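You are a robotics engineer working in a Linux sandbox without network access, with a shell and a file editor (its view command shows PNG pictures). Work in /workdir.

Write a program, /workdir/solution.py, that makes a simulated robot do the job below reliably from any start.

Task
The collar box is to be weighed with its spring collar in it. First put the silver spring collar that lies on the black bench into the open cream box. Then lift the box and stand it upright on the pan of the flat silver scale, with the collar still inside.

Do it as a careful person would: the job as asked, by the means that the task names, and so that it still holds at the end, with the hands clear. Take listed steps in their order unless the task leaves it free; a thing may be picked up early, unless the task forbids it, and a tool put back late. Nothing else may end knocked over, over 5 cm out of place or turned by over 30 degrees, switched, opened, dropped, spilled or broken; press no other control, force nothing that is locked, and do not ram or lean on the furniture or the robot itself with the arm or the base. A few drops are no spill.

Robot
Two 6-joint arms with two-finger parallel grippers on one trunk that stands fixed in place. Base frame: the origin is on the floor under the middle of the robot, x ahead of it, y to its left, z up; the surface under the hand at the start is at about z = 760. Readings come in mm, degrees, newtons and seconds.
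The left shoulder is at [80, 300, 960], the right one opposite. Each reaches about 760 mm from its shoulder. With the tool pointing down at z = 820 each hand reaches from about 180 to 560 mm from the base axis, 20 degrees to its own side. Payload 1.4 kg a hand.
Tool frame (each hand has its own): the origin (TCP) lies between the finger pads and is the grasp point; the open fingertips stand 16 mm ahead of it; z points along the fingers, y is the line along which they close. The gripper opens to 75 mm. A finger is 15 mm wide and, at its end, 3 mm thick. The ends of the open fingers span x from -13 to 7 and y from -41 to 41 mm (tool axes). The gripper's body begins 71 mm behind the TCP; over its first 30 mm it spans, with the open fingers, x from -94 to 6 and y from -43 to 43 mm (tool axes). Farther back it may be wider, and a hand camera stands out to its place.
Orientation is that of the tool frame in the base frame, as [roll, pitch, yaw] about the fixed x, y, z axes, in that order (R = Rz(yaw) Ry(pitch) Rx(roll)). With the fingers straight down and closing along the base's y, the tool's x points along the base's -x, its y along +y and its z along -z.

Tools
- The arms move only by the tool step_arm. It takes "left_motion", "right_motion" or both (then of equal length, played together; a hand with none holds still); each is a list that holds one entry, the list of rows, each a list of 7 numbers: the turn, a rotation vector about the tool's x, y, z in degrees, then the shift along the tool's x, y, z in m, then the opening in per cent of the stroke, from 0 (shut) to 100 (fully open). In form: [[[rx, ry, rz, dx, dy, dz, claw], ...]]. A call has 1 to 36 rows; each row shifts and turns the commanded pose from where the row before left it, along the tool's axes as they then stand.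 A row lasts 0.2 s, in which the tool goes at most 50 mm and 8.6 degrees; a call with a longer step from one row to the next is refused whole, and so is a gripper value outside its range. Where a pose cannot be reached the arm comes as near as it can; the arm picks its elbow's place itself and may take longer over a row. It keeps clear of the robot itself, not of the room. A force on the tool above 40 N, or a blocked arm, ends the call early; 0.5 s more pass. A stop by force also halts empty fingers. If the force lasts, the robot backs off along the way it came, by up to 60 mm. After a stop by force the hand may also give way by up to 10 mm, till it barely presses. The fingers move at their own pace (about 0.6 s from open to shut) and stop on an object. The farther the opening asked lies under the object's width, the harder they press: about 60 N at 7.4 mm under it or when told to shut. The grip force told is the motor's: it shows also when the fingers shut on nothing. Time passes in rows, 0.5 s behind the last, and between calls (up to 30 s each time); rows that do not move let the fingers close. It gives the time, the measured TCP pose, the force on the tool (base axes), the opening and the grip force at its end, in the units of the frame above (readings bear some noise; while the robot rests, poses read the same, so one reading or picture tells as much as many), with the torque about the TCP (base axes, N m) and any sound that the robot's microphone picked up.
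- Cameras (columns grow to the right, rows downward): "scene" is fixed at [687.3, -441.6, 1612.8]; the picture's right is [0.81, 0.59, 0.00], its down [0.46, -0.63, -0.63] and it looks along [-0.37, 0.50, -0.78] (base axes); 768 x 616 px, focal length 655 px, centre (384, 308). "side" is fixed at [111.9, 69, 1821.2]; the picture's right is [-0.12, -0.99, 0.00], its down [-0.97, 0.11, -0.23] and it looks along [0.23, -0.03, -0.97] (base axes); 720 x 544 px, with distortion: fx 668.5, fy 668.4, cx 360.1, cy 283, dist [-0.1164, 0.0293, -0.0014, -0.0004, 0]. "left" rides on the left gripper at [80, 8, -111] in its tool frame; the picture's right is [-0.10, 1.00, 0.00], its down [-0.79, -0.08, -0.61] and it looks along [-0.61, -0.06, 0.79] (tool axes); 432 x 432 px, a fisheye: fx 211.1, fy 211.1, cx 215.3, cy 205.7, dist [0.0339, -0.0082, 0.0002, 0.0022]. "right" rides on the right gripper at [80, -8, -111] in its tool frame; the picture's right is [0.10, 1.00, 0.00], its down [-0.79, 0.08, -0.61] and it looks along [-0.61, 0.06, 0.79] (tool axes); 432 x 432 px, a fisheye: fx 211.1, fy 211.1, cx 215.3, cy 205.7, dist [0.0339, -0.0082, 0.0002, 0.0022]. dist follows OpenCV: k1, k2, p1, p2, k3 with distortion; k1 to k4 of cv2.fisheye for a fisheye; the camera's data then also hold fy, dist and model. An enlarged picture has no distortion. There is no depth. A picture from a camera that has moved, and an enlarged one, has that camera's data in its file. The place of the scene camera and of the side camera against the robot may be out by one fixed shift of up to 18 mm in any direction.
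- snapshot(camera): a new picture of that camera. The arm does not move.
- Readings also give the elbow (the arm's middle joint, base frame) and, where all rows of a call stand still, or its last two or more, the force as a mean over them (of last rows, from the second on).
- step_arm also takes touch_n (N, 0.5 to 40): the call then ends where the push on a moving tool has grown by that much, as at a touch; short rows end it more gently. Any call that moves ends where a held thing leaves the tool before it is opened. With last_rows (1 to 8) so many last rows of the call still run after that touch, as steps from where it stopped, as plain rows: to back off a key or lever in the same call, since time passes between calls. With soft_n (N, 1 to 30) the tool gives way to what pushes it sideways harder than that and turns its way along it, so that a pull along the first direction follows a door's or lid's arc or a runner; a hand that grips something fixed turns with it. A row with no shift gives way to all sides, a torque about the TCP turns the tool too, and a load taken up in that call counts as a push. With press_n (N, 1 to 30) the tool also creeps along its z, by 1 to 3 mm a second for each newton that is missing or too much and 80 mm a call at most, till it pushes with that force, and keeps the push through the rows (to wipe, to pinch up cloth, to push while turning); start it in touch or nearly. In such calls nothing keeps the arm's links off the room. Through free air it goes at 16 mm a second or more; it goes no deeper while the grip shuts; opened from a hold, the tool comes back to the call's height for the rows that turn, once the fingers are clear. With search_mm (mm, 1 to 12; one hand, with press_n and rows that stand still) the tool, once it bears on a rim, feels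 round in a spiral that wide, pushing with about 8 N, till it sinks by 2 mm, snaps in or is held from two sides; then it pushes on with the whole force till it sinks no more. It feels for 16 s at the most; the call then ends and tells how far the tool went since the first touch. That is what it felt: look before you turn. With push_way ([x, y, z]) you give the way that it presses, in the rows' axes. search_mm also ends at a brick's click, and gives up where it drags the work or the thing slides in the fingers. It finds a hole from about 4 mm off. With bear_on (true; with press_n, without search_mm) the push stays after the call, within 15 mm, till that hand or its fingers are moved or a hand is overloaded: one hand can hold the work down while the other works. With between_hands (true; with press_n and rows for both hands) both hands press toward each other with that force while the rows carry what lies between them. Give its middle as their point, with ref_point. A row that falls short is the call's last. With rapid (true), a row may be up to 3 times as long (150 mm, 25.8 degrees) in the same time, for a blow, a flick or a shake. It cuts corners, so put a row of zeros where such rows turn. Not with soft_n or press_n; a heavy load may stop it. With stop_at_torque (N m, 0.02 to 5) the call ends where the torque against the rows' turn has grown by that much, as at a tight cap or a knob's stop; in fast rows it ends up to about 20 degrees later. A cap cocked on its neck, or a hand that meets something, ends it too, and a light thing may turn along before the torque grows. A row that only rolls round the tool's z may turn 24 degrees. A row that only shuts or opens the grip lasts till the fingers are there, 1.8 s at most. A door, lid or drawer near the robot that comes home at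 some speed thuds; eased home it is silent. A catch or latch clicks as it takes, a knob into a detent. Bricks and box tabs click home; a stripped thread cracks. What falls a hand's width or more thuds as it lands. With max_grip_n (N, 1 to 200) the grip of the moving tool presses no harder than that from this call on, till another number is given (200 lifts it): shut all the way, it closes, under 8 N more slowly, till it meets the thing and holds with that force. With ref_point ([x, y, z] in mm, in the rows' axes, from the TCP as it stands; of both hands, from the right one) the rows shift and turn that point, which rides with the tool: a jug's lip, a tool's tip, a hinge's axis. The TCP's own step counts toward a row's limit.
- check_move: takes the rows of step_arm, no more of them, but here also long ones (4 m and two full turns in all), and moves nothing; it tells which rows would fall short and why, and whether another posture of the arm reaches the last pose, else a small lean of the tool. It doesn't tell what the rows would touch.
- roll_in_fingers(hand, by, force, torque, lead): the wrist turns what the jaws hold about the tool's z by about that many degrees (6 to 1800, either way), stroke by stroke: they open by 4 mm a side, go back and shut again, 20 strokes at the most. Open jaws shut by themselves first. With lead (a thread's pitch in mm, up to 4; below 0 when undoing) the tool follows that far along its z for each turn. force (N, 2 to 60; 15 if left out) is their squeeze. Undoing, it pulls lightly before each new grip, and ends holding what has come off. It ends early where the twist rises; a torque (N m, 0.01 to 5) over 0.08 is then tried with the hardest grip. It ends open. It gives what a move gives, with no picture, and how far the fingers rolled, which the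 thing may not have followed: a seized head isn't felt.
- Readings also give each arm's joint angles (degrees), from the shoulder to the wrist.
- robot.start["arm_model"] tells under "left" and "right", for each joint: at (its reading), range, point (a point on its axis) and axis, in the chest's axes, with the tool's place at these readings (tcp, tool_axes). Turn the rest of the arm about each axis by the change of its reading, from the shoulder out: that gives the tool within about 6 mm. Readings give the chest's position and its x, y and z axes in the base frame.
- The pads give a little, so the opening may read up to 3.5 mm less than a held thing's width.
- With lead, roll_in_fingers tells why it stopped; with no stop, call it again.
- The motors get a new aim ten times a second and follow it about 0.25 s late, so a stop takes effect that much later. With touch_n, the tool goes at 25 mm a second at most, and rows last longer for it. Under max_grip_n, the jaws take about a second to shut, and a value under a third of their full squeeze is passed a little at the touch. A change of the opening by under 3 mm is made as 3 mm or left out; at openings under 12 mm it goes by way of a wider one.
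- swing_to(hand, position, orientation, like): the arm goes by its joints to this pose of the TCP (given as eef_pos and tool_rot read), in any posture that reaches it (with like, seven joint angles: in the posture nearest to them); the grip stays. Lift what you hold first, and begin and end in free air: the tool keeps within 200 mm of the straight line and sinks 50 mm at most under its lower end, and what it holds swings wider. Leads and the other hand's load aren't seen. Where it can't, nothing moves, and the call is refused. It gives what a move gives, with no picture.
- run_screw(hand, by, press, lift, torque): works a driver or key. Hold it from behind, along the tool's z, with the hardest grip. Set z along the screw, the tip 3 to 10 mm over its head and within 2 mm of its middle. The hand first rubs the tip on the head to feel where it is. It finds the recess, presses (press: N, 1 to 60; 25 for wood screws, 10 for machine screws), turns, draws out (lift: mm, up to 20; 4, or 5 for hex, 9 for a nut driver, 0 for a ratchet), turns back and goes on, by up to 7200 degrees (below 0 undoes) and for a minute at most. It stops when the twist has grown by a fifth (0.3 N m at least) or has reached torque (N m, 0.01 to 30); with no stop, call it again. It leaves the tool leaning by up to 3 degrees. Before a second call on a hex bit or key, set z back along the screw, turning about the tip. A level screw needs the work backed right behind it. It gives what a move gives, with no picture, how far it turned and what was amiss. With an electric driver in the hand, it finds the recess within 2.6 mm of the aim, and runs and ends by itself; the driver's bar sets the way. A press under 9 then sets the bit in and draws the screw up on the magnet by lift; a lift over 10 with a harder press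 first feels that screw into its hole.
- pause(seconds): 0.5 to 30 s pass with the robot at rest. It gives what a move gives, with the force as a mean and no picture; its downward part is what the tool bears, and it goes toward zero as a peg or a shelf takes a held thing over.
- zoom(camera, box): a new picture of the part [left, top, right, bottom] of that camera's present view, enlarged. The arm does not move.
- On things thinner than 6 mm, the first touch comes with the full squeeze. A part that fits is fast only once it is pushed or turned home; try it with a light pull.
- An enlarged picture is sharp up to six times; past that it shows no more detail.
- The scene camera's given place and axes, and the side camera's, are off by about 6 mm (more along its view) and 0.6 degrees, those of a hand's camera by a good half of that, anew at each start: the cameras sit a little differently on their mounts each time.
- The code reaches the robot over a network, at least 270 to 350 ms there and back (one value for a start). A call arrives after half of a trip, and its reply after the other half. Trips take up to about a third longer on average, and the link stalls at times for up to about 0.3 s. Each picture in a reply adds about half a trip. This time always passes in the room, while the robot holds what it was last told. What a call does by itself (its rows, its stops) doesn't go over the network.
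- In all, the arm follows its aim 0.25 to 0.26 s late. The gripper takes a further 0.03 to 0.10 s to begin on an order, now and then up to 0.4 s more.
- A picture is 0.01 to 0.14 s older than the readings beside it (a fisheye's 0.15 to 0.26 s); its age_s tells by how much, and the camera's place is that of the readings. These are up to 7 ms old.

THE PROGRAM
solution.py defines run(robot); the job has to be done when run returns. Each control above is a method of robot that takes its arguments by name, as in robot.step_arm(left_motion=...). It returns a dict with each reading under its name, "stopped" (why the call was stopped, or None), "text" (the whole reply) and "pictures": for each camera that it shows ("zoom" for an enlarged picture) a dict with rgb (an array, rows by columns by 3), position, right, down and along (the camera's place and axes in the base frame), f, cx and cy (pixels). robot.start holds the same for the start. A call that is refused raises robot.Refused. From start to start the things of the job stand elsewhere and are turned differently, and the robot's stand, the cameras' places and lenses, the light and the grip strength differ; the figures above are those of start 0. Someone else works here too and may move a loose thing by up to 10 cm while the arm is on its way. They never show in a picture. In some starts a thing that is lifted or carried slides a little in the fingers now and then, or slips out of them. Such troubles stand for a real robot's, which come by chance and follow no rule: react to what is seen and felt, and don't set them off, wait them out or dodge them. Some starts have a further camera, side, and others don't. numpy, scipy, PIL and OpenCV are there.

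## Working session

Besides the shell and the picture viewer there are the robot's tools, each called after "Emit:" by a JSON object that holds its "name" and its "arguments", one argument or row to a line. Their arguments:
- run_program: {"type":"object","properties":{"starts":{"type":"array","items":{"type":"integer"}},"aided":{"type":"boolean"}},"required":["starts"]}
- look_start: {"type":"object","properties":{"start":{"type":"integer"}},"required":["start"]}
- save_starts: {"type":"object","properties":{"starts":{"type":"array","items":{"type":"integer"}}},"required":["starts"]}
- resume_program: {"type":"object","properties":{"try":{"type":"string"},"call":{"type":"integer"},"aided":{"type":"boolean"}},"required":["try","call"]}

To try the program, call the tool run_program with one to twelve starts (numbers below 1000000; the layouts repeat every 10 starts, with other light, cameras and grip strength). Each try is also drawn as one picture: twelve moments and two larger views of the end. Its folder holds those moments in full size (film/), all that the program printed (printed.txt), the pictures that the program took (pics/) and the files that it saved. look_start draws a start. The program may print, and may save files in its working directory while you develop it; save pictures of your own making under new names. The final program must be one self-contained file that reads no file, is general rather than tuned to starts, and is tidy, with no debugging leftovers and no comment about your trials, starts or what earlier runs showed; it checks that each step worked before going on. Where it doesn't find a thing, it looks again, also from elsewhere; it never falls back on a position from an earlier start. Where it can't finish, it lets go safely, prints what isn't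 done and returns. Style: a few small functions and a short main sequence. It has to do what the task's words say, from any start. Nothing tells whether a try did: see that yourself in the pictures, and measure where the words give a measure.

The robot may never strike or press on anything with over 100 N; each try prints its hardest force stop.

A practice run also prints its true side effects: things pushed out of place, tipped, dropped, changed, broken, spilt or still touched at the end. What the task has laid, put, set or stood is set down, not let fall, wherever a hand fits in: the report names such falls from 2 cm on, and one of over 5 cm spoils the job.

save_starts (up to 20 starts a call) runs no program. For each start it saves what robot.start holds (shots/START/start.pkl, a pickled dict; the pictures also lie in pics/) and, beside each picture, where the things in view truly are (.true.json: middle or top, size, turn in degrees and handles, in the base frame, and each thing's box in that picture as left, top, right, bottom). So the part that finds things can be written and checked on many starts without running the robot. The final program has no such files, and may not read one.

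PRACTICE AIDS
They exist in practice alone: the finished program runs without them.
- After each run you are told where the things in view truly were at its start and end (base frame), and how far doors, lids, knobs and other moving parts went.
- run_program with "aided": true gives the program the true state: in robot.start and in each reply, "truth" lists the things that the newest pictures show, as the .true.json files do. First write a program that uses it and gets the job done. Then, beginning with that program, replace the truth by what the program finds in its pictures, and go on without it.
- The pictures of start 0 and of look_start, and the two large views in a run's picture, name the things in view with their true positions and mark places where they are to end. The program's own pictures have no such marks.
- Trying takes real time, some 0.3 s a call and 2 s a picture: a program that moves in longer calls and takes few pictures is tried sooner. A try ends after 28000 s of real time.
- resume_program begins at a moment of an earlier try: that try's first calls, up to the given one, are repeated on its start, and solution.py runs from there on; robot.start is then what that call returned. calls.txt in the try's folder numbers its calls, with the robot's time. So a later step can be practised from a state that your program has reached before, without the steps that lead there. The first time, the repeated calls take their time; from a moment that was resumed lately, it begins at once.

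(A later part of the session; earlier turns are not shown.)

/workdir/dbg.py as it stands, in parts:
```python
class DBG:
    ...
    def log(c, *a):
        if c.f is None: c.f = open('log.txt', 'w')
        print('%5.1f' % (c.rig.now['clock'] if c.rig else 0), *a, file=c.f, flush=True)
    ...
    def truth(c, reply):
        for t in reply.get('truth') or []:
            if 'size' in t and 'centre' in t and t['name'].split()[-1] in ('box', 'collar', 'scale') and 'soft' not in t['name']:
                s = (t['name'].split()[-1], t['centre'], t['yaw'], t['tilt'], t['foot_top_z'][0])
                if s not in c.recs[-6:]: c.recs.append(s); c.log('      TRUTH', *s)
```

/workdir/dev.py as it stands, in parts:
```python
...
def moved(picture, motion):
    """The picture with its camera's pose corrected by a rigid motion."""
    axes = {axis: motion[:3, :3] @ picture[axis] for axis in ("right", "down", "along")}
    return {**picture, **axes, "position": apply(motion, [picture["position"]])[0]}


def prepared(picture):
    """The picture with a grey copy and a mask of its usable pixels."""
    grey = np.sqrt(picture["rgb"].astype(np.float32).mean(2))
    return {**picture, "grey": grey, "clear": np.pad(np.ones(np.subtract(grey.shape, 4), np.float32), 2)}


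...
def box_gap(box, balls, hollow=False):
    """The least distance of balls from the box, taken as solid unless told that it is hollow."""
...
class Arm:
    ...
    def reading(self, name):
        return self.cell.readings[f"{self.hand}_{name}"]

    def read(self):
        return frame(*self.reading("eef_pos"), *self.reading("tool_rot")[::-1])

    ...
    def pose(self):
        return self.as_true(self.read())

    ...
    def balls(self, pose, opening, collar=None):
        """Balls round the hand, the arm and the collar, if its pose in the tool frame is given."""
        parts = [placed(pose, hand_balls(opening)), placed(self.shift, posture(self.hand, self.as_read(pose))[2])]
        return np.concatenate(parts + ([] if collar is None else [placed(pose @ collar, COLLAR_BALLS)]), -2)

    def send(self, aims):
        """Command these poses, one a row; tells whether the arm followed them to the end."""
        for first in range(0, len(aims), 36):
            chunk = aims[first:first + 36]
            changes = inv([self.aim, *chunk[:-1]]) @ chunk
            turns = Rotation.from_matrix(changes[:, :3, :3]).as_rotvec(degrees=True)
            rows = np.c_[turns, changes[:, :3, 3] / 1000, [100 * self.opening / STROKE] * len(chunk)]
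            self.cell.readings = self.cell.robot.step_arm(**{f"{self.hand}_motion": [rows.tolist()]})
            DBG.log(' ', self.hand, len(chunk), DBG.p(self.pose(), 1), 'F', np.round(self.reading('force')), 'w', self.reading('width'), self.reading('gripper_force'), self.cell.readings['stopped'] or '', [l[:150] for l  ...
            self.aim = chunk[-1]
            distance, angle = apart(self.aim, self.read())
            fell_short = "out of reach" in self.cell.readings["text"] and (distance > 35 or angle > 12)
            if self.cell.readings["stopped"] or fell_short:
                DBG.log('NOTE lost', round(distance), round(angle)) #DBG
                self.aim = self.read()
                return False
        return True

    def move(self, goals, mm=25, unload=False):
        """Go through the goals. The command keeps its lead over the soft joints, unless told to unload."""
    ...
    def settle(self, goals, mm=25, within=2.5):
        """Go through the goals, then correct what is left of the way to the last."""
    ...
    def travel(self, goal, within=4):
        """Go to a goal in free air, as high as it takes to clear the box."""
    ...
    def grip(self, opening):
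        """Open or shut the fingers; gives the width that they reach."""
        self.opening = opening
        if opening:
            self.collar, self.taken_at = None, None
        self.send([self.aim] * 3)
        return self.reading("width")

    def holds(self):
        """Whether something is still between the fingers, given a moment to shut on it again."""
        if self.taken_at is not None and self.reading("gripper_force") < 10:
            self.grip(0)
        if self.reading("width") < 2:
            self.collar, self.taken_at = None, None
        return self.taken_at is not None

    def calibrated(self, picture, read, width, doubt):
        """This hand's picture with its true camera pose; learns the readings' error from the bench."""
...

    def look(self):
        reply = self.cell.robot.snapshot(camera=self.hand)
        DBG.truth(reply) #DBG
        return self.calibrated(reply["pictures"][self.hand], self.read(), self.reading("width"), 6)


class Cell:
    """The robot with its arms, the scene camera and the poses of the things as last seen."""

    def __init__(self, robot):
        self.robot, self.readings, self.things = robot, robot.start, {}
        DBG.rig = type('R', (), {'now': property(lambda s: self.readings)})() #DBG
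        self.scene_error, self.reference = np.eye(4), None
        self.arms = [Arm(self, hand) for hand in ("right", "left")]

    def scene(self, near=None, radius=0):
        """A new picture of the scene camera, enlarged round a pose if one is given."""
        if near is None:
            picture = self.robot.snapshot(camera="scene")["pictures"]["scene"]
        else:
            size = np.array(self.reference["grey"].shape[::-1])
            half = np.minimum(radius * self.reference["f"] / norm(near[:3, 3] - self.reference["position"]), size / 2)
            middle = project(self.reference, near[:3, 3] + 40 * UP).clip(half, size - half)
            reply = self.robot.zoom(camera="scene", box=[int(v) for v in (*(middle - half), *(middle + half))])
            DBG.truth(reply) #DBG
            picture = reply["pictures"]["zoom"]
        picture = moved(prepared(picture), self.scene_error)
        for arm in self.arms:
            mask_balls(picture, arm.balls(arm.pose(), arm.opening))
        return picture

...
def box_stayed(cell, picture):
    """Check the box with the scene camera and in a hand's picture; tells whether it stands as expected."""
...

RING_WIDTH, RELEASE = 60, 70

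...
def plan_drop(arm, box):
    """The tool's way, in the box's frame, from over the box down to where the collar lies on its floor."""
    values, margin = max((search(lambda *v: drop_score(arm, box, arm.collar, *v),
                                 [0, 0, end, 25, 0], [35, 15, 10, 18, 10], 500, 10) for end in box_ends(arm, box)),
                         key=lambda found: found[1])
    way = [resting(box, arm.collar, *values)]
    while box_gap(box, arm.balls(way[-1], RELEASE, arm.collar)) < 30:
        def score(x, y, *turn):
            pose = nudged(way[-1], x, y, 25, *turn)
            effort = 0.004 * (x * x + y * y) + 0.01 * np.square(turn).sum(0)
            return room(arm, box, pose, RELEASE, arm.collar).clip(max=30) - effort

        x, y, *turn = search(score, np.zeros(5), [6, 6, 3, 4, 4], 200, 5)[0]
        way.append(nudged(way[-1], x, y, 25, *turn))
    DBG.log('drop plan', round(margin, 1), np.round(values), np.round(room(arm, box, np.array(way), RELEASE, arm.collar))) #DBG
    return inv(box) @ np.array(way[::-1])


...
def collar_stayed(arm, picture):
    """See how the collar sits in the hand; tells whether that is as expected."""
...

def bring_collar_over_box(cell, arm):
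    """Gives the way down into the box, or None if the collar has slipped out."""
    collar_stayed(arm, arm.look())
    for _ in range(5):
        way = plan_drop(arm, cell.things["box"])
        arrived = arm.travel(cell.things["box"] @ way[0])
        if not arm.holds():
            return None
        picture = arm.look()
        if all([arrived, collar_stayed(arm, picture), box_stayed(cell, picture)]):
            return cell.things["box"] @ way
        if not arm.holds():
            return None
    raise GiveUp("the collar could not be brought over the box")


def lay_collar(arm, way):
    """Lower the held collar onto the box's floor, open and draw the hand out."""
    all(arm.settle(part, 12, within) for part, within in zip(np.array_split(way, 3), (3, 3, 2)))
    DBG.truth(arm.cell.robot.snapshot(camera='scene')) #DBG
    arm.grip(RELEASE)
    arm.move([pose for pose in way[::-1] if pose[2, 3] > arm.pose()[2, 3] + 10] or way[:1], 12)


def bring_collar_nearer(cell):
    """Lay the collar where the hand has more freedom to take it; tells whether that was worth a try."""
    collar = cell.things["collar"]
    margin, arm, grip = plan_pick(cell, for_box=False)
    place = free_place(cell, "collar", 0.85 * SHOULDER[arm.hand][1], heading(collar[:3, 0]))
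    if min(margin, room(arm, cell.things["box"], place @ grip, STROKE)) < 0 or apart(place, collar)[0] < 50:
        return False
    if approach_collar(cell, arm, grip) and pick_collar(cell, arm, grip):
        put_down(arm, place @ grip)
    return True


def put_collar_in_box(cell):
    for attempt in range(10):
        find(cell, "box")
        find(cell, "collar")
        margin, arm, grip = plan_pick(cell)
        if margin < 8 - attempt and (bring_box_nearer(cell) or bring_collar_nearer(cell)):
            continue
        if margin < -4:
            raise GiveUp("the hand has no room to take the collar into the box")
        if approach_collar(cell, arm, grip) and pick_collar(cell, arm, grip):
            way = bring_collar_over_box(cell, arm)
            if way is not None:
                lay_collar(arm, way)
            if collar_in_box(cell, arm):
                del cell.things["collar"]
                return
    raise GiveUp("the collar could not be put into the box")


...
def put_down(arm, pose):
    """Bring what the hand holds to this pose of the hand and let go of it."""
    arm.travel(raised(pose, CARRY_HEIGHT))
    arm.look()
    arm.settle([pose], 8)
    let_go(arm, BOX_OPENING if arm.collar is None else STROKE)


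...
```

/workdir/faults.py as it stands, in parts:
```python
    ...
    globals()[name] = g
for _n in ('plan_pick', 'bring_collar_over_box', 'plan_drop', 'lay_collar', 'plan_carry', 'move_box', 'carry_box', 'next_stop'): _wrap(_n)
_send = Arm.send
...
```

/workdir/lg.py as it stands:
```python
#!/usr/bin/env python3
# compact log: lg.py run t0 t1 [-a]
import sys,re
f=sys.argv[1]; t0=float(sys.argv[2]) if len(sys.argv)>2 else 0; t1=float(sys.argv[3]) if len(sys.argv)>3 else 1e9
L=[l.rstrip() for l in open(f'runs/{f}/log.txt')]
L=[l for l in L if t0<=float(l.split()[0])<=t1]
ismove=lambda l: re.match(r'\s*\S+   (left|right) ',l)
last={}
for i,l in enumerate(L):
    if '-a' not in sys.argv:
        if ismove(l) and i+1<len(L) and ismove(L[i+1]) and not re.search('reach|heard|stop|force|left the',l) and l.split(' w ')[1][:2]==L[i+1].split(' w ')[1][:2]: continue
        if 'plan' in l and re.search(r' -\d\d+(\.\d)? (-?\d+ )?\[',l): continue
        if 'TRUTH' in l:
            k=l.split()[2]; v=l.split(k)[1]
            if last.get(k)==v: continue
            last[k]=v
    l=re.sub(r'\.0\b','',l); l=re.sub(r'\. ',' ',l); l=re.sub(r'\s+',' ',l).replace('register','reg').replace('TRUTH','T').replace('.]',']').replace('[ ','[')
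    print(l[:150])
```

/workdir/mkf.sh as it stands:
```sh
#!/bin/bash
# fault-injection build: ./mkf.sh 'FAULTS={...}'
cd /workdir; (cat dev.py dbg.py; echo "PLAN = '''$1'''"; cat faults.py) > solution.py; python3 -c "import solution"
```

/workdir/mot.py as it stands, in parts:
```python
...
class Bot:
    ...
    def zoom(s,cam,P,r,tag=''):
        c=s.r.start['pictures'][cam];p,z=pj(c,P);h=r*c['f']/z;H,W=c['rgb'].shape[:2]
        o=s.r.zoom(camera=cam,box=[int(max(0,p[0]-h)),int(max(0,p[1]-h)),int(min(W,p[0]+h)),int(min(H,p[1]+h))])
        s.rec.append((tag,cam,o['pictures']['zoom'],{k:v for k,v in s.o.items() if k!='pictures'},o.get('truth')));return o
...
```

```bash
cd /workdir && python3 - <<'E'
s=open('dev.py').read()
def sub(a,b,new):
    global s
    i=s.index(a); j=s.index(b,i); s=s[:i]+new+s[j:]
def rep(a,b):
    global s
    assert s.count(a)==1,(a,s.count(a)); s=s.replace(a,b)
rep('''    """The tool's way, in the box's frame, from over the box down to where the collar lies on its floor."""''',
'''    """The room to spare, and the tool's way (in the box's frame) from over the box to where the collar lies in it."""''')
rep('''    while box_gap(box, arm.balls(way[-1], RELEASE, arm.collar)) < 30:''','''    while box_gap(box, arm.balls(way[-1], RELEASE, arm.collar)) < 30 and len(way) < 14:''')
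rep("    return inv(box) @ np.array(way[::-1])","    return margin, inv(box) @ np.array(way[::-1])")
sub("def bring_collar_over_box(","def bring_collar_nearer(",'''def lower_collar(arm, way):
    """Take the collar down into the box, open if it has got to the floor, and draw the hand out."""
    for part, within in zip(np.array_split(way, 3), (3, 3, 2)):
        if not (arm.settle(part, 12, within) and arm.holds()):
            break
    DBG.truth(arm.cell.robot.snapshot(camera='scene')) #DBG
    if arm.holds() and arm.pose()[2, 3] < way[-1][2, 3] + 15:
        arm.grip(RELEASE)
    arm.move([pose for pose in way[::-1] if pose[2, 3] > arm.pose()[2, 3] + 10] or way[:1], 12)


def deliver_collar(cell, arm):
    """Carry the collar to the box and lay it in, or put it back if that cannot be done. The hand ends empty."""
    collar_stayed(arm, arm.look())
    for _ in range(5):
        if not arm.holds():
            return
        margin, way = plan_drop(arm, cell.things["box"])
        if margin < LEAST_ROOM:
            break
        if arm.travel(cell.things["box"] @ way[0]):
            picture = arm.look()
            if arm.holds() and all([collar_stayed(arm, picture), box_stayed(cell, picture)]):
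                lower_collar(arm, cell.things["box"] @ way)
    if arm.holds():
        put_down(arm, arm.taken_at)


''')
rep('''            way = bring_collar_over_box(cell, arm)
            if way is not None:
                lay_collar(arm, way)
''','''            deliver_collar(cell, arm)
''')
rep("if margin < -4:","if margin < LEAST_ROOM:")
rep("RING_WIDTH, RELEASE = 60, 70","RING_WIDTH, RELEASE, LEAST_ROOM = 60, 70, -4")
sub("    def look(self):","class Cell:",'''    def look(self):
        picture = self.cell.ask("snapshot", camera=self.hand)["pictures"][self.hand]
        return self.calibrated(picture, self.read(), self.reading("width"), 6)


''')
rep('''            self.cell.readings = self.cell.robot.step_arm(**{f"{self.hand}_motion": [rows.tolist()]})
''','''            reply = self.cell.ask("step_arm", **{f"{self.hand}_motion": [rows.tolist()]})
''')
rep('''"out of reach" in self.cell.readings["text"] and''','''"out of reach" in reply["text"] and''')
rep('''if self.cell.readings["stopped"] or fell_short''','''if reply["stopped"] or fell_short''')
rep('''    def scene(self, near=None''','''    def ask(self, control, **arguments):
        """Call one of the robot's controls and keep the readings that it gives."""
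        reply = getattr(self.robot, control)(**arguments)
        DBG.truth(reply) if control != 'step_arm' else 0 #DBG
        DBG.log('KEYS', control, sorted(reply)) if control not in DBG.recs and not DBG.recs.append(control) else 0 #DBG
        self.readings = {**self.readings, **reply}
        return reply

    def scene(self, near=None''')
rep('''picture = self.robot.snapshot(camera="scene")["pictures"]["scene"]''','''picture = self.ask("snapshot", camera="scene")["pictures"]["scene"]''')
sub('''            reply = self.robot.zoom(''','''        picture = moved(prepared(picture), self.scene_error)''','''            part = [int(pixel) for pixel in (*(middle - half), *(middle + half))]
            picture = self.ask("zoom", camera="scene", box=part)["pictures"]["zoom"]
''')
open('dev.py','w').write(s)
f=open('faults.py').read().replace("'bring_collar_over_box'","'deliver_collar'").replace("'lay_collar'","'lower_collar'")
open('faults.py','w').write(f)
E
./mkf.sh 'FAULTS={4:[("lower_collar",1,"drop"),("next_stop",3,"drop")],0:[("lower_collar",1,"blocked"),("next_stop",3,"blocked")],5:[("next_stop",1,"drop"),("plan_drop",1,"middrop",0.8)],9:[("plan_carry",1,"stale","box",-60,60,10),("next_stop",2,"blocked")],8:[("plan_drop",1,"stale","box",260,-60,0),("next_stop",4,"stale","scale",-50,50,10)]}'
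```

```text
(no output)
```

Emit:
{"name": "run_program", "arguments": {
  "starts": [124,130,135,138,139],
  "aided": true
}}

```text
start 124: the program ran to its end; ended at 143 s after 80 calls; force stops 0; side effects: collar was dropped, not set down; spring collar was let fall 22 cm into its place; picture: runs/013_start124/film.png
truly, at the start (base frame, mm): spring collar middle [367.0, -209.0, 771.0], turned -94.0 degrees; A-marked box top [520.0, 93.0, 763.0], turned 0.0 degrees; A-marked box middle [520.0, 93.0, 848.0], turned 0.0 degrees; kitchen scale pan top [498.0, 303.0, 778.0], turned -90.0 degrees; kitchen scale tare button middle [394.0, 248.0, 779.0], slid to -0.0 (shut 0.0, open 2.0); kitchen scale middle [480.0, 303.0, 769.0], turned -90.0 degrees; collar grip middle [354.0, -189.0, 775.0], turned to -0.0 degrees (shut 0.0, open 40.0); A-marked box front latch middle [379.0, 93.0, 911.0], turned to 165.0 degrees (shut 0.0, open 165.0); grey latch tongue middle [370.0, 93.0, 904.0], turned to 0.0 degrees (shut 0.0, open 20.0); A-marked box rear latch middle [661.0, 93.0, 911.0], turned to 165.0 degrees (shut 0.0, open 165.0); grey latch tongue middle [670.0, 93.0, 904.0], turned to 0.0 degrees (shut 0.0, open 20.0)
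truly, at the end (base frame, mm): spring collar middle [519.0, 280.0, 792.0], turned 152.0 degrees; A-marked box top [501.0, 304.0, 781.0], turned -37.0 degrees; A-marked box middle [501.0, 304.0, 866.0], turned -37.0 degrees; kitchen scale pan top [498.0, 303.0, 778.0], turned -90.0 degrees; grey latch tongue middle [380.0, 394.0, 922.0], turned to 0.0 degrees (shut 0.0, open 20.0); kitchen scale tare button middle [394.0, 248.0, 779.0], slid to -0.0 (shut 0.0, open 2.0); kitchen scale middle [480.0, 303.0, 769.0], turned -90.0 degrees; collar grip middle [542.0, 283.0, 796.0], turned to -0.0 degrees (shut 0.0, open 40.0); A-marked box rear latch middle [614.0, 221.0, 929.0], turned to 165.0 degrees (shut 0.0, open 165.0); grey latch tongue middle [621.0, 215.0, 922.0], turned to 0.0 degrees (shut 0.0, open 20.0)
truly, parts that move: kitchen scale tare button slides from 0 (shut) to 2 (open) mm: -0 at the start, -0 to -0 on the way, -0 at the end; collar grip turns from 0 (shut) to 40 (open) degrees: -0 at the start, -0 to 2.6 on the way, -0 at the end; A-marked box front latch turns from 0 (shut) to 165 (open) degrees: 165 at the start, 165 to 165 on the way, 165 at the end; grey latch tongue turns from 0 (shut) to 20 (open) degrees: 0 at the start, 0 to 0 on the way, 0 at the end; A-marked box rear latch turns from 0 (shut) to 165 (open) degrees: 165 at the start, 165 to 165 on the way, 165 at the end; grey latch tongue turns from 0 (shut) to 20 (open) degrees: 0 at the start, 0 to 0 on the way, 0 at the end; grey latch tongue turns from 0 (shut) to 20 (open) degrees: 0 at the start, 0 to 0 on the way, 0 at the end; grey strap end turns from 0 (shut) to 33 (open) degrees: -0 at the start, -0 to -0 on the way, -0 at the end

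start 130: the program ran to its end; ended at 179 s after 107 calls; force stops 0; side effects: none; picture: runs/013_start130/film.png
truly, at the start (base frame, mm): spring collar middle [459.0, -160.0, 771.0], turned 142.0 degrees; A-marked box top [412.0, 56.0, 763.0], turned -176.0 degrees; A-marked box middle [412.0, 56.0, 848.0], turned -176.0 degrees; kitchen scale pan top [364.0, 290.0, 778.0], turned -90.0 degrees; kitchen scale middle [346.0, 290.0, 769.0], turned -90.0 degrees; kitchen scale tare button middle [260.0, 235.0, 779.0], slid to -0.0 (shut 0.0, open 2.0); collar grip middle [482.0, -161.0, 775.0], turned to -0.0 degrees (shut 0.0, open 40.0); A-marked box front latch middle [552.0, 65.0, 911.0], turned to 165.0 degrees (shut 0.0, open 165.0); A-marked box rear latch middle [272.0, 47.0, 911.0], turned to 165.0 degrees (shut 0.0, open 165.0); grey latch tongue middle [562.0, 66.0, 904.0], turned to 0.0 degrees (shut 0.0, open 20.0); grey latch tongue middle [262.0, 46.0, 904.0], turned to 0.0 degrees (shut 0.0, open 20.0)
truly, at the end (base frame, mm): spring collar middle [390.0, 274.0, 792.0], turned 142.0 degrees; A-marked box top [366.0, 295.0, 781.0], turned 143.0 degrees; A-marked box middle [366.0, 295.0, 866.0], turned 143.0 degrees; kitchen scale pan top [364.0, 290.0, 778.0], turned -90.0 degrees; A-marked box rear latch middle [253.0, 379.0, 929.0], turned to 165.0 degrees (shut 0.0, open 165.0); grey latch tongue middle [245.0, 384.0, 922.0], turned to 0.0 degrees (shut 0.0, open 20.0); A-marked box front latch middle [479.0, 211.0, 929.0], turned to 165.0 degrees (shut 0.0, open 165.0); grey latch tongue middle [486.0, 205.0, 922.0], turned to 0.0 degrees (shut 0.0, open 20.0); kitchen scale middle [346.0, 290.0, 769.0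], turned -90.0 degrees; collar grip middle [414.0, 273.0, 796.0], turned to -0.0 degrees (shut 0.0, open 40.0); kitchen scale tare button middle [260.0, 235.0, 779.0], slid to -0.0 (shut 0.0, open 2.0)
truly, parts that move: kitchen scale tare button slides from 0 (shut) to 2 (open) mm: -0 at the start, -0 to -0 on the way, -0 at the end; collar grip turns from 0 (shut) to 40 (open) degrees: -0 at the start, -0 to 2.5 on the way, -0 at the end; A-marked box front latch turns from 0 (shut) to 165 (open) degrees: 165 at the start, 165 to 165 on the way, 165 at the end; A-marked box rear latch turns from 0 (shut) to 165 (open) degrees: 165 at the start, 165 to 165 on the way, 165 at the end; grey latch tongue turns from 0 (shut) to 20 (open) degrees: 0 at the start, 0 to 0 on the way, 0 at the end; grey latch tongue turns from 0 (shut) to 20 (open) degrees: 0 at the start, 0 to 0 on the way, 0 at the end; grey latch tongue turns from 0 (shut) to 20 (open) degrees: 0 at the start, 0 to 0 on the way, 0 at the end; grey latch tongue turns from 0 (shut) to 20 (open) degrees: 0 at the start, 0 to 0 on the way, 0 at the end

start 135: the program ran to its end; ended at 317 s after 132 calls; force stops 0; side effects: none; picture: runs/013_start135/film.png
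truly, at the start (base frame, mm): spring collar middle [585.0, -275.0, 771.0], turned 73.0 degrees; A-marked box top [612.0, -34.0, 763.0], turned 12.0 degrees; A-marked box middle [612.0, -34.0, 848.0], turned 12.0 degrees; kitchen scale pan top [579.0, 190.0, 778.0], turned -90.0 degrees; kitchen scale tare button middle [475.0, 135.0, 779.0], slid to -0.0 (shut 0.0, open 2.0); collar grip middle [592.0, -298.0, 775.0], turned to -0.0 degrees (shut 0.0, open 40.0); kitchen scale middle [561.0, 190.0, 769.0], turned -90.0 degrees; grey latch tongue middle [465.0, -65.0, 904.0], turned to 0.0 degrees (shut 0.0, open 20.0); A-marked box front latch middle [474.0, -63.0, 911.0], turned to 165.0 degrees (shut 0.0, open 165.0)
truly, at the end (base frame, mm): spring collar middle [585.0, -275.0, 771.0], turned 73.0 degrees; A-marked box top [590.0, -32.0, 763.0], turned 9.0 degrees; A-marked box middle [590.0, -32.0, 848.0], turned 9.0 degrees; kitchen scale pan top [579.0, 190.0, 778.0], turned -90.0 degrees; grey latch tongue middle [442.0, -56.0, 904.0], turned to 0.0 degrees (shut 0.0, open 20.0); A-marked box front latch middle [452.0, -55.0, 911.0], turned to 165.0 degrees (shut 0.0, open 165.0); kitchen scale tare button middle [475.0, 135.0, 779.0], slid to -0.0 (shut 0.0, open 2.0); collar grip middle [592.0, -298.0, 775.0], turned to -0.0 degrees (shut 0.0, open 40.0); kitchen scale middle [561.0, 190.0, 769.0], turned -90.0 degrees
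truly, parts that move: kitchen scale tare button slides from 0 (shut) to 2 (open) mm: -0 at the start, -0 to -0 on the way, -0 at the end; collar grip turns from 0 (shut) to 40 (open) degrees: -0 at the start, -0 to -0 on the way, -0 at the end; grey latch tongue turns from 0 (shut) to 20 (open) degrees: 0 at the start, 0 to 0 on the way, 0 at the end; A-marked box front latch turns from 0 (shut) to 165 (open) degrees: 165 at the start, 165 to 165 on the way, 165 at the end; grey latch tongue turns from 0 (shut) to 20 (open) degrees: 0 at the start, 0 to 0 on the way, 0 at the end; A-marked box rear latch turns from 0 (shut) to 165 (open) degrees: 165 at the start, 165 to 165 on the way, 165 at the end; grey latch tongue turns from 0 (shut) to 20 (open) degrees: 0 at the start, 0 to 0 on the way, 0 at the end; A-marked box lid handle slides from 0 (shut) to 22 (open) mm: -0 at the start, -0 to -0 on the way, -0 at the end
Not done: putting the collar into the box and standing the box on the scale (the collar could not be put into the box)

start 138: the program ran to its end; ended at 156 s after 83 calls; force stops 0; side effects: none; picture: runs/013_start138/film.png
truly, at the start (base frame, mm): spring collar middle [450.0, -442.0, 771.0], turned -127.0 degrees; A-marked box top [422.0, -238.0, 763.0], turned -173.0 degrees; A-marked box middle [422.0, -238.0, 848.0], turned -173.0 degrees; kitchen scale pan top [448.0, -2.0, 778.0], turned -90.0 degrees; kitchen scale middle [430.0, -2.0, 769.0], turned -90.0 degrees; collar grip middle [451.0, -418.0, 775.0], turned to -0.0 degrees (shut 0.0, open 40.0); grey latch tongue middle [273.0, -256.0, 904.0], turned to 0.0 degrees (shut 0.0, open 20.0); A-marked box rear latch middle [282.0, -254.0, 911.0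], turned to 165.0 degrees (shut 0.0, open 165.0); kitchen scale tare button middle [344.0, -57.0, 779.0], slid to -0.0 (shut 0.0, open 2.0)
truly, at the end (base frame, mm): spring collar middle [471.0, -24.0, 792.0], turned 140.0 degrees; A-marked box top [447.0, -1.0, 781.0], turned 143.0 degrees; A-marked box middle [447.0, -1.0, 866.0], turned 143.0 degrees; kitchen scale pan top [448.0, -2.0, 778.0], turned -90.0 degrees; grey latch tongue middle [327.0, 89.0, 922.0], turned to 0.0 degrees (shut 0.0, open 20.0); A-marked box rear latch middle [334.0, 83.0, 929.0], turned to 165.0 degrees (shut 0.0, open 165.0); A-marked box front latch middle [560.0, -85.0, 929.0], turned to 165.0 degrees (shut 0.0, open 165.0); kitchen scale tare button middle [344.0, -57.0, 779.0], slid to -0.0 (shut 0.0, open 2.0); grey latch tongue middle [568.0, -91.0, 922.0], turned to 0.0 degrees (shut 0.0, open 20.0); collar grip middle [495.0, -26.0, 796.0], turned to -0.0 degrees (shut 0.0, open 40.0)
truly, parts that move: collar grip turns from 0 (shut) to 40 (open) degrees: -0 at the start, -0 to 3.2 on the way, -0 at the end; grey latch tongue turns from 0 (shut) to 20 (open) degrees: 0 at the start, 0 to 0 on the way, 0 at the end; A-marked box rear latch turns from 0 (shut) to 165 (open) degrees: 165 at the start, 165 to 165 on the way, 165 at the end; kitchen scale tare button slides from 0 (shut) to 2 (open) mm: -0 at the start, -0 to -0 on the way, -0 at the end; grey latch tongue turns from 0 (shut) to 20 (open) degrees: 0 at the start, 0 to 0 on the way, 0 at the end; A-marked box front latch turns from 0 (shut) to 165 (open) degrees: 165 at the start, 165 to 165 on the way, 165 at the end; grey latch tongue turns from 0 (shut) to 20 (open) degrees: 0 at the start, 0 to 0 on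 the way, 0 at the end; A-marked box lid handle slides from 0 (shut) to 22 (open) mm: -0 at the start, -0 to -0 on the way, -0 at the end

start 139: the program ran to its end; ended at 216 s after 109 calls; force stops 0; side effects: none; picture: runs/013_start139/film.png
truly, at the start (base frame, mm): spring collar middle [447.0, -321.0, 771.0], turned -123.0 degrees; A-marked box middle [661.0, -121.0, 848.0], turned 89.0 degrees; kitchen scale pan top [577.0, 190.0, 778.0], turned -90.0 degrees; collar grip middle [446.0, -297.0, 775.0], turned to -0.0 degrees (shut 0.0, open 40.0); kitchen scale tare button middle [473.0, 135.0, 779.0], slid to -0.0 (shut 0.0, open 2.0); kitchen scale middle [559.0, 190.0, 769.0], turned -90.0 degrees; grey latch tongue middle [659.0, -271.0, 904.0], turned to 0.0 degrees (shut 0.0, open 20.0); A-marked box front latch middle [660.0, -262.0, 911.0], turned to 165.0 degrees (shut 0.0, open 165.0); grey latch tongue middle [663.0, 29.0, 904.0], turned to 0.0 degrees (shut 0.0, open 20.0); A-marked box rear latch middle [662.0, 20.0, 911.0], turned to 165.0 degrees (shut 0.0, open 165.0)
truly, at the end (base frame, mm): spring collar middle [589.0, 228.0, 792.0], turned -95.0 degrees; A-marked box top [581.0, 199.0, 781.0], turned 87.0 degrees; A-marked box middle [581.0, 199.0, 866.0], turned 87.0 degrees; kitchen scale pan top [577.0, 190.0, 778.0], turned -90.0 degrees; collar grip middle [576.0, 249.0, 796.0], turned to -0.0 degrees (shut 0.0, open 40.0); kitchen scale tare button middle [473.0, 135.0, 779.0], slid to -0.0 (shut 0.0, open 2.0); kitchen scale middle [559.0, 190.0, 769.0], turned -90.0 degrees; A-marked box front latch middle [575.0, 59.0, 929.0], turned to 165.0 degrees (shut 0.0, open 165.0); grey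 latch tongue middle [575.0, 49.0, 922.0], turned to 0.0 degrees (shut 0.0, open 20.0)
truly, parts that move: collar grip turns from 0 (shut) to 40 (open) degrees: -0 at the start, -0 to 3.6 on the way, -0 at the end; kitchen scale tare button slides from 0 (shut) to 2 (open) mm: -0 at the start, -0 to -0 on the way, -0 at the end; grey latch tongue turns from 0 (shut) to 20 (open) degrees: 0 at the start, 0 to 0 on the way, 0 at the end; A-marked box front latch turns from 0 (shut) to 165 (open) degrees: 165 at the start, 165 to 165 on the way, 165 at the end; grey latch tongue turns from 0 (shut) to 20 (open) degrees: 0 at the start, 0 to 0 on the way, 0 at the end; A-marked box rear latch turns from 0 (shut) to 165 (open) degrees: 165 at the start, 165 to 165 on the way, 165 at the end; grey latch tongue turns from 0 (shut) to 20 (open) degrees: 0 at the start, 0 to 0 on the way, 0 at the end; grey strap end turns from 0 (shut) to 33 (open) degrees: -0 at the start, -0 to -0 on the way, -0 at the end
```

```bash
cd /workdir; ./lg.py 013_start135 25 330 | grep -v " reg \| fit " | cut -c1-170 | head -150; grep KEYS runs/013_start130/log.txt | head
```

```text
 30.1 left 1 [583 58 913 | 16.6 37.7 -7.3] F [6 -4 2] w 50 0.1
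 31.9 left 3 [583 59 911 | 16.8 37.4 -7.2] F [-3 2 0] w 9.5 52.8
 31.9 to [580 57 949 | 16 38.4 -6.4]
 33.6 left 4 [575 63 934 | 14.5 36.5 -4.1] F [-9 6 -5] w 10.1 53
 36.1 left 2 [580 57 943 | 15.2 37.9 -5.1] F [-6 3 -5] w 9.9 53.5
 36.1 T box [613, -27, 864] 13 5 765
 36.1 grip [-13 92 160 | 4.8 36.3 -10.5]
 36.1 NOTE FAULT drop [580 57 943 | 15.2 37.9 -5.1]
 40.2 to [529 63 960 | 15.7 36.3 -10.5]
 42.5 left 8 [562 56 972 | 18.4 37.8 -13.5] F [-2 -0 0] w 0 39.8 stopped in row 6 (left hand): the held thing left the tool; the commanded pose is now
 42.5 NOTE lost 27 2
 46.7 left 8 [563 55 1054 | 22.2 42 -19.4] F [10 -5 6] w 49.6 0
 46.7 to [290 360 1030 | 15 5 -0.1]
 51.4 left 19 [287 360 1039 | 15.2 6.5 -0.8] F [-4 -3 -2] w 49.6 0
 51.4 T box [593, -38, 848] 11 0 760
 51.4 T collar [585, -275, 771] 73 0 759
 51.4 pick plan right 0 0 -3.7 [17 10 1 -22 -30 80 15 -13]
 51.4 pick plan right 180 0 10.3 [9 34 4 51 8 16 41 4]
 51.4 to [584 -273 860 | -102.2 32.7 13.8]
 68.6 right 2 [586 -265 886 | -100.9 29.1 13.3] F [-12 -9 24] w 75 0
 68.6 follow box 1 0.86
 68.6 to [290 -360 1030 | -15 3.2 0]
 80.2 right 4 [287 -360 1030 | -14.7 3.3 -0.1] F [-6 1 -4] w 75 0
 80.2 T box [593, -37, 848] 11 0 760
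 80.2 T scale [561, 190, 769] -90 0 760
 80.2 pick plan right 0 0 -4.9 [20 7 1 -67 -15 25 17 3]
 80.2 pick plan right 180 0 10.2 [11 34 4 51 4 14 41 2]
 80.2 to [584 -273 860 | -100.1 32.7 12.1]
 97.6 right 2 [588 -266 885 | -99.6 28.7 12.1] F [-9 -5 26] w 75 0
 97.6 follow box 1 0.86
 97.6 to [291 -360 1030 | -15 3.2 -0]
109.1 right 4 [289 -363 1030 | -14.5 2.9 0.1] F [-4 -0 -2] w 75 0
109.1 pick plan right 0 0 -1.9 [-9 15 -6 -28 -47 94 20 -7]
109.1 pick plan right 180 0 10.7 [10 34 4 47 6 18 40 3]
109.1 to [584 -273 861 | -101 32.3 12.5]
126.2 right 2 [586 -265 884 | -99.3 28.2 11.2] F [-13 -6 28] w 75 0.1
126.2 follow box 1 0.85
126.2 to [290 -360 1030 | -15 4.2 0]
138.8 right 3 [284 -368 1033 | -12.4 4.4 0.2] F [-5 1 -4] w 75 0.2
138.8 pick plan right 0 0 -1.6 [2 21 -1 -36 -48 86 20 -2]
138.8 pick plan right 180 0 10.7 [8 35 5 57 4 9 41 4]
138.8 to [585 -272 860 | -103.8 33.2 14.1]
148.5 right 36 [409 -322 1050 | -50.3 11.9 -1.1] F [-4 -0 -3] w 75 0.1 ['right hand out of reach, approached as far as the arm can: row 9 (row 9: join
148.5 NOTE lost 278 90
148.5 to [290 -360 1030 | -15 4.2 0]
151.4 right 10 [293 -359 1034 | -15.5 5 -0.5] F [2 1 3] w 75 0
151.4 pick plan right 0 0 -2.7 [-5 11 -4 -18 -35 76 13 -10]
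151.4 pick plan right 180 0 10.3 [8 35 5 53 5 15 42 3]
151.4 to [585 -272 860 | -103.3 33.3 14.1]
168.4 right 2 [584 -269 884 | -101.4 30.3 12.2] F [-9 -8 26] w 75 0.1
168.4 follow box 1 0.86
168.4 to [582 -301 812 | -99.1 35.2 4.7]
172.9 right 9 [576 -265 889 | -96.7 26.7 6.6] F [-8 -2 4] w 75 0.1 stopped in row 5 (right hand): the arm was blocked (hand on something outside); the
172.9 NOTE lost 171 17
176.2 right 5 [585 -286 889 | -101.1 28.3 12.3] F [-4 -2 15] w 75 0
176.2 to [291 -360 1030 | -15 2.2 0]
184.8 right 3 [284 -357 1029 | -15.2 5.1 -0.1] F [-1 1 -2] w 75 0.1
184.8 pick plan right 0 0 -3.7 [-4 10 1 -39 -47 85 20 -3]
184.8 pick plan right 180 0 10.1 [10 35 4 51 5 15 41 2]
184.8 to [583 -272 860 | -102.1 32.7 13.6]
201.2 right 2 [587 -276 887 | -102 29.1 13] F [-10 -11 25] w 75 0
201.2 follow box 1 0.86
201.2 to [582 -301 813 | -97.4 34.5 4.2]
206.1 right 8 [576 -271 880 | -96.7 25.2 5.7] F [4 -0 5] w 75 0 stopped in row 5 (right hand): the arm was blocked (hand on something outside); the co
206.1 NOTE lost 153 16
209.2 right 4 [588 -284 885 | -100.7 27.9 12.8] F [1 -0 14] w 75 0
209.2 to [291 -360 1030 | -15 3.2 0]
217.6 right 3 [284 -359 1028 | -15 4.1 0.2] F [-3 1 -2] w 75 0.1
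217.6 T box [593, -35, 848] 11 0 760
217.6 pick plan right 0 0 -5.7 [-10 14 -3 -36 -41 81 25 -7]
217.6 pick plan right 180 0 10.6 [11 36 4 53 5 14 42 3]
217.6 to [583 -271 860 | -100.8 34.4 13]
234.7 right 2 [582 -277 885 | -99.8 31.4 11.1] F [-11 -9 26] w 75 0.1
234.7 follow box 1 0.86
234.7 to [582 -301 813 | -96.3 35.9 4.5]
242.9 right 7 [575 -268 872 | -91.9 24.3 3.4] F [-1 -2 4] w 75 0.1 stopped in row 7 (right hand): the arm was blocked (hand on something outside); the
242.9 NOTE lost 215 26
245.8 right 3 [583 -283 880 | -97.8 28.9 9.9] F [3 -1 14] w 75 0
245.8 to [290 -360 1030 | -15 4.1 0]
254.2 right 2 [286 -357 1028 | -15.2 4.1 0.2] F [-4 1 -4] w 75 0
254.2 pick plan right 0 0 -2 [-5 17 5 -32 -49 95 19 -8]
254.2 pick plan right 180 0 11.7 [10 36 4 53 6 13 42 3]
254.2 to [583 -271 859 | -102 33.8 13.5]
271.3 right 2 [584 -278 884 | -102.2 31 13] F [-6 -9 23] w 75 0
271.3 follow box 1 0.86
271.3 to [582 -301 813 | -97 35.5 3.9]
276.7 right 8 [585 -275 864 | -93.5 27 4.7] F [-7 -2 -0] w 75 0.1 stopped in row 7 (right hand): the arm was blocked (hand on something outside); the 
276.7 NOTE lost 127 13
279.6 right 3 [584 -301 851 | -101.3 35 11.2] F [14 2 -0] w 75 0.1
279.6 to [291 -360 1030 | -15 3.2 0.1]
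287.1 right 33 [288 -350 1026 | -15.2 4.3 -1.8] F [6 0 3] w 75 0
287.1 T box [590, -32, 848] 9 0 760
287.1 pick plan right 0 0 -4.4 [23 22 -0 -50 -45 81 23 -5]
287.1 pick plan right 180 0 12.5 [14 37 4 52 10 13 41 7]
287.1 to [582 -270 859 | -98.1 35.8 12.3]
304.6 right 2 [580 -269 886 | -95.8 32.3 9.6] F [-11 -9 28] w 75 0
304.6 follow box 1 0.84
304.6 to [290 -360 1030 | -15 4.1 0]
316.5 right 2 [285 -363 1034 | -13.3 4.2 0.3] F [-3 -1 -3] w 75 0
316.5 end
  0.0 KEYS step_arm ['chest axes', 'chest position', 'clock', 'left_eef_pos', 'left_elbow', 'left_force', 'left_gripper_force', 'left_joint angles', 'left_tool_rot', 'left_width', 'left_wrist_torque', 'pictures', "right joints allow a turn about the tool's z of", 'right_eef_pos', 'right_elbow', 'right_force', 'right_gripper_force', 'right_joint angles', 'right_tool_rot', 'right_width', 'right_wrist_torque', 'stopped', 'text', 'truth']
  6.0 KEYS snapshot ['pictures', 'stopped', 'taken', 'text', 'truth']
  6.0 KEYS zoom ['1.86 times; it has an f, cx and cy of its own', 'pictures', 'stopped', 'text', 'truth']
```

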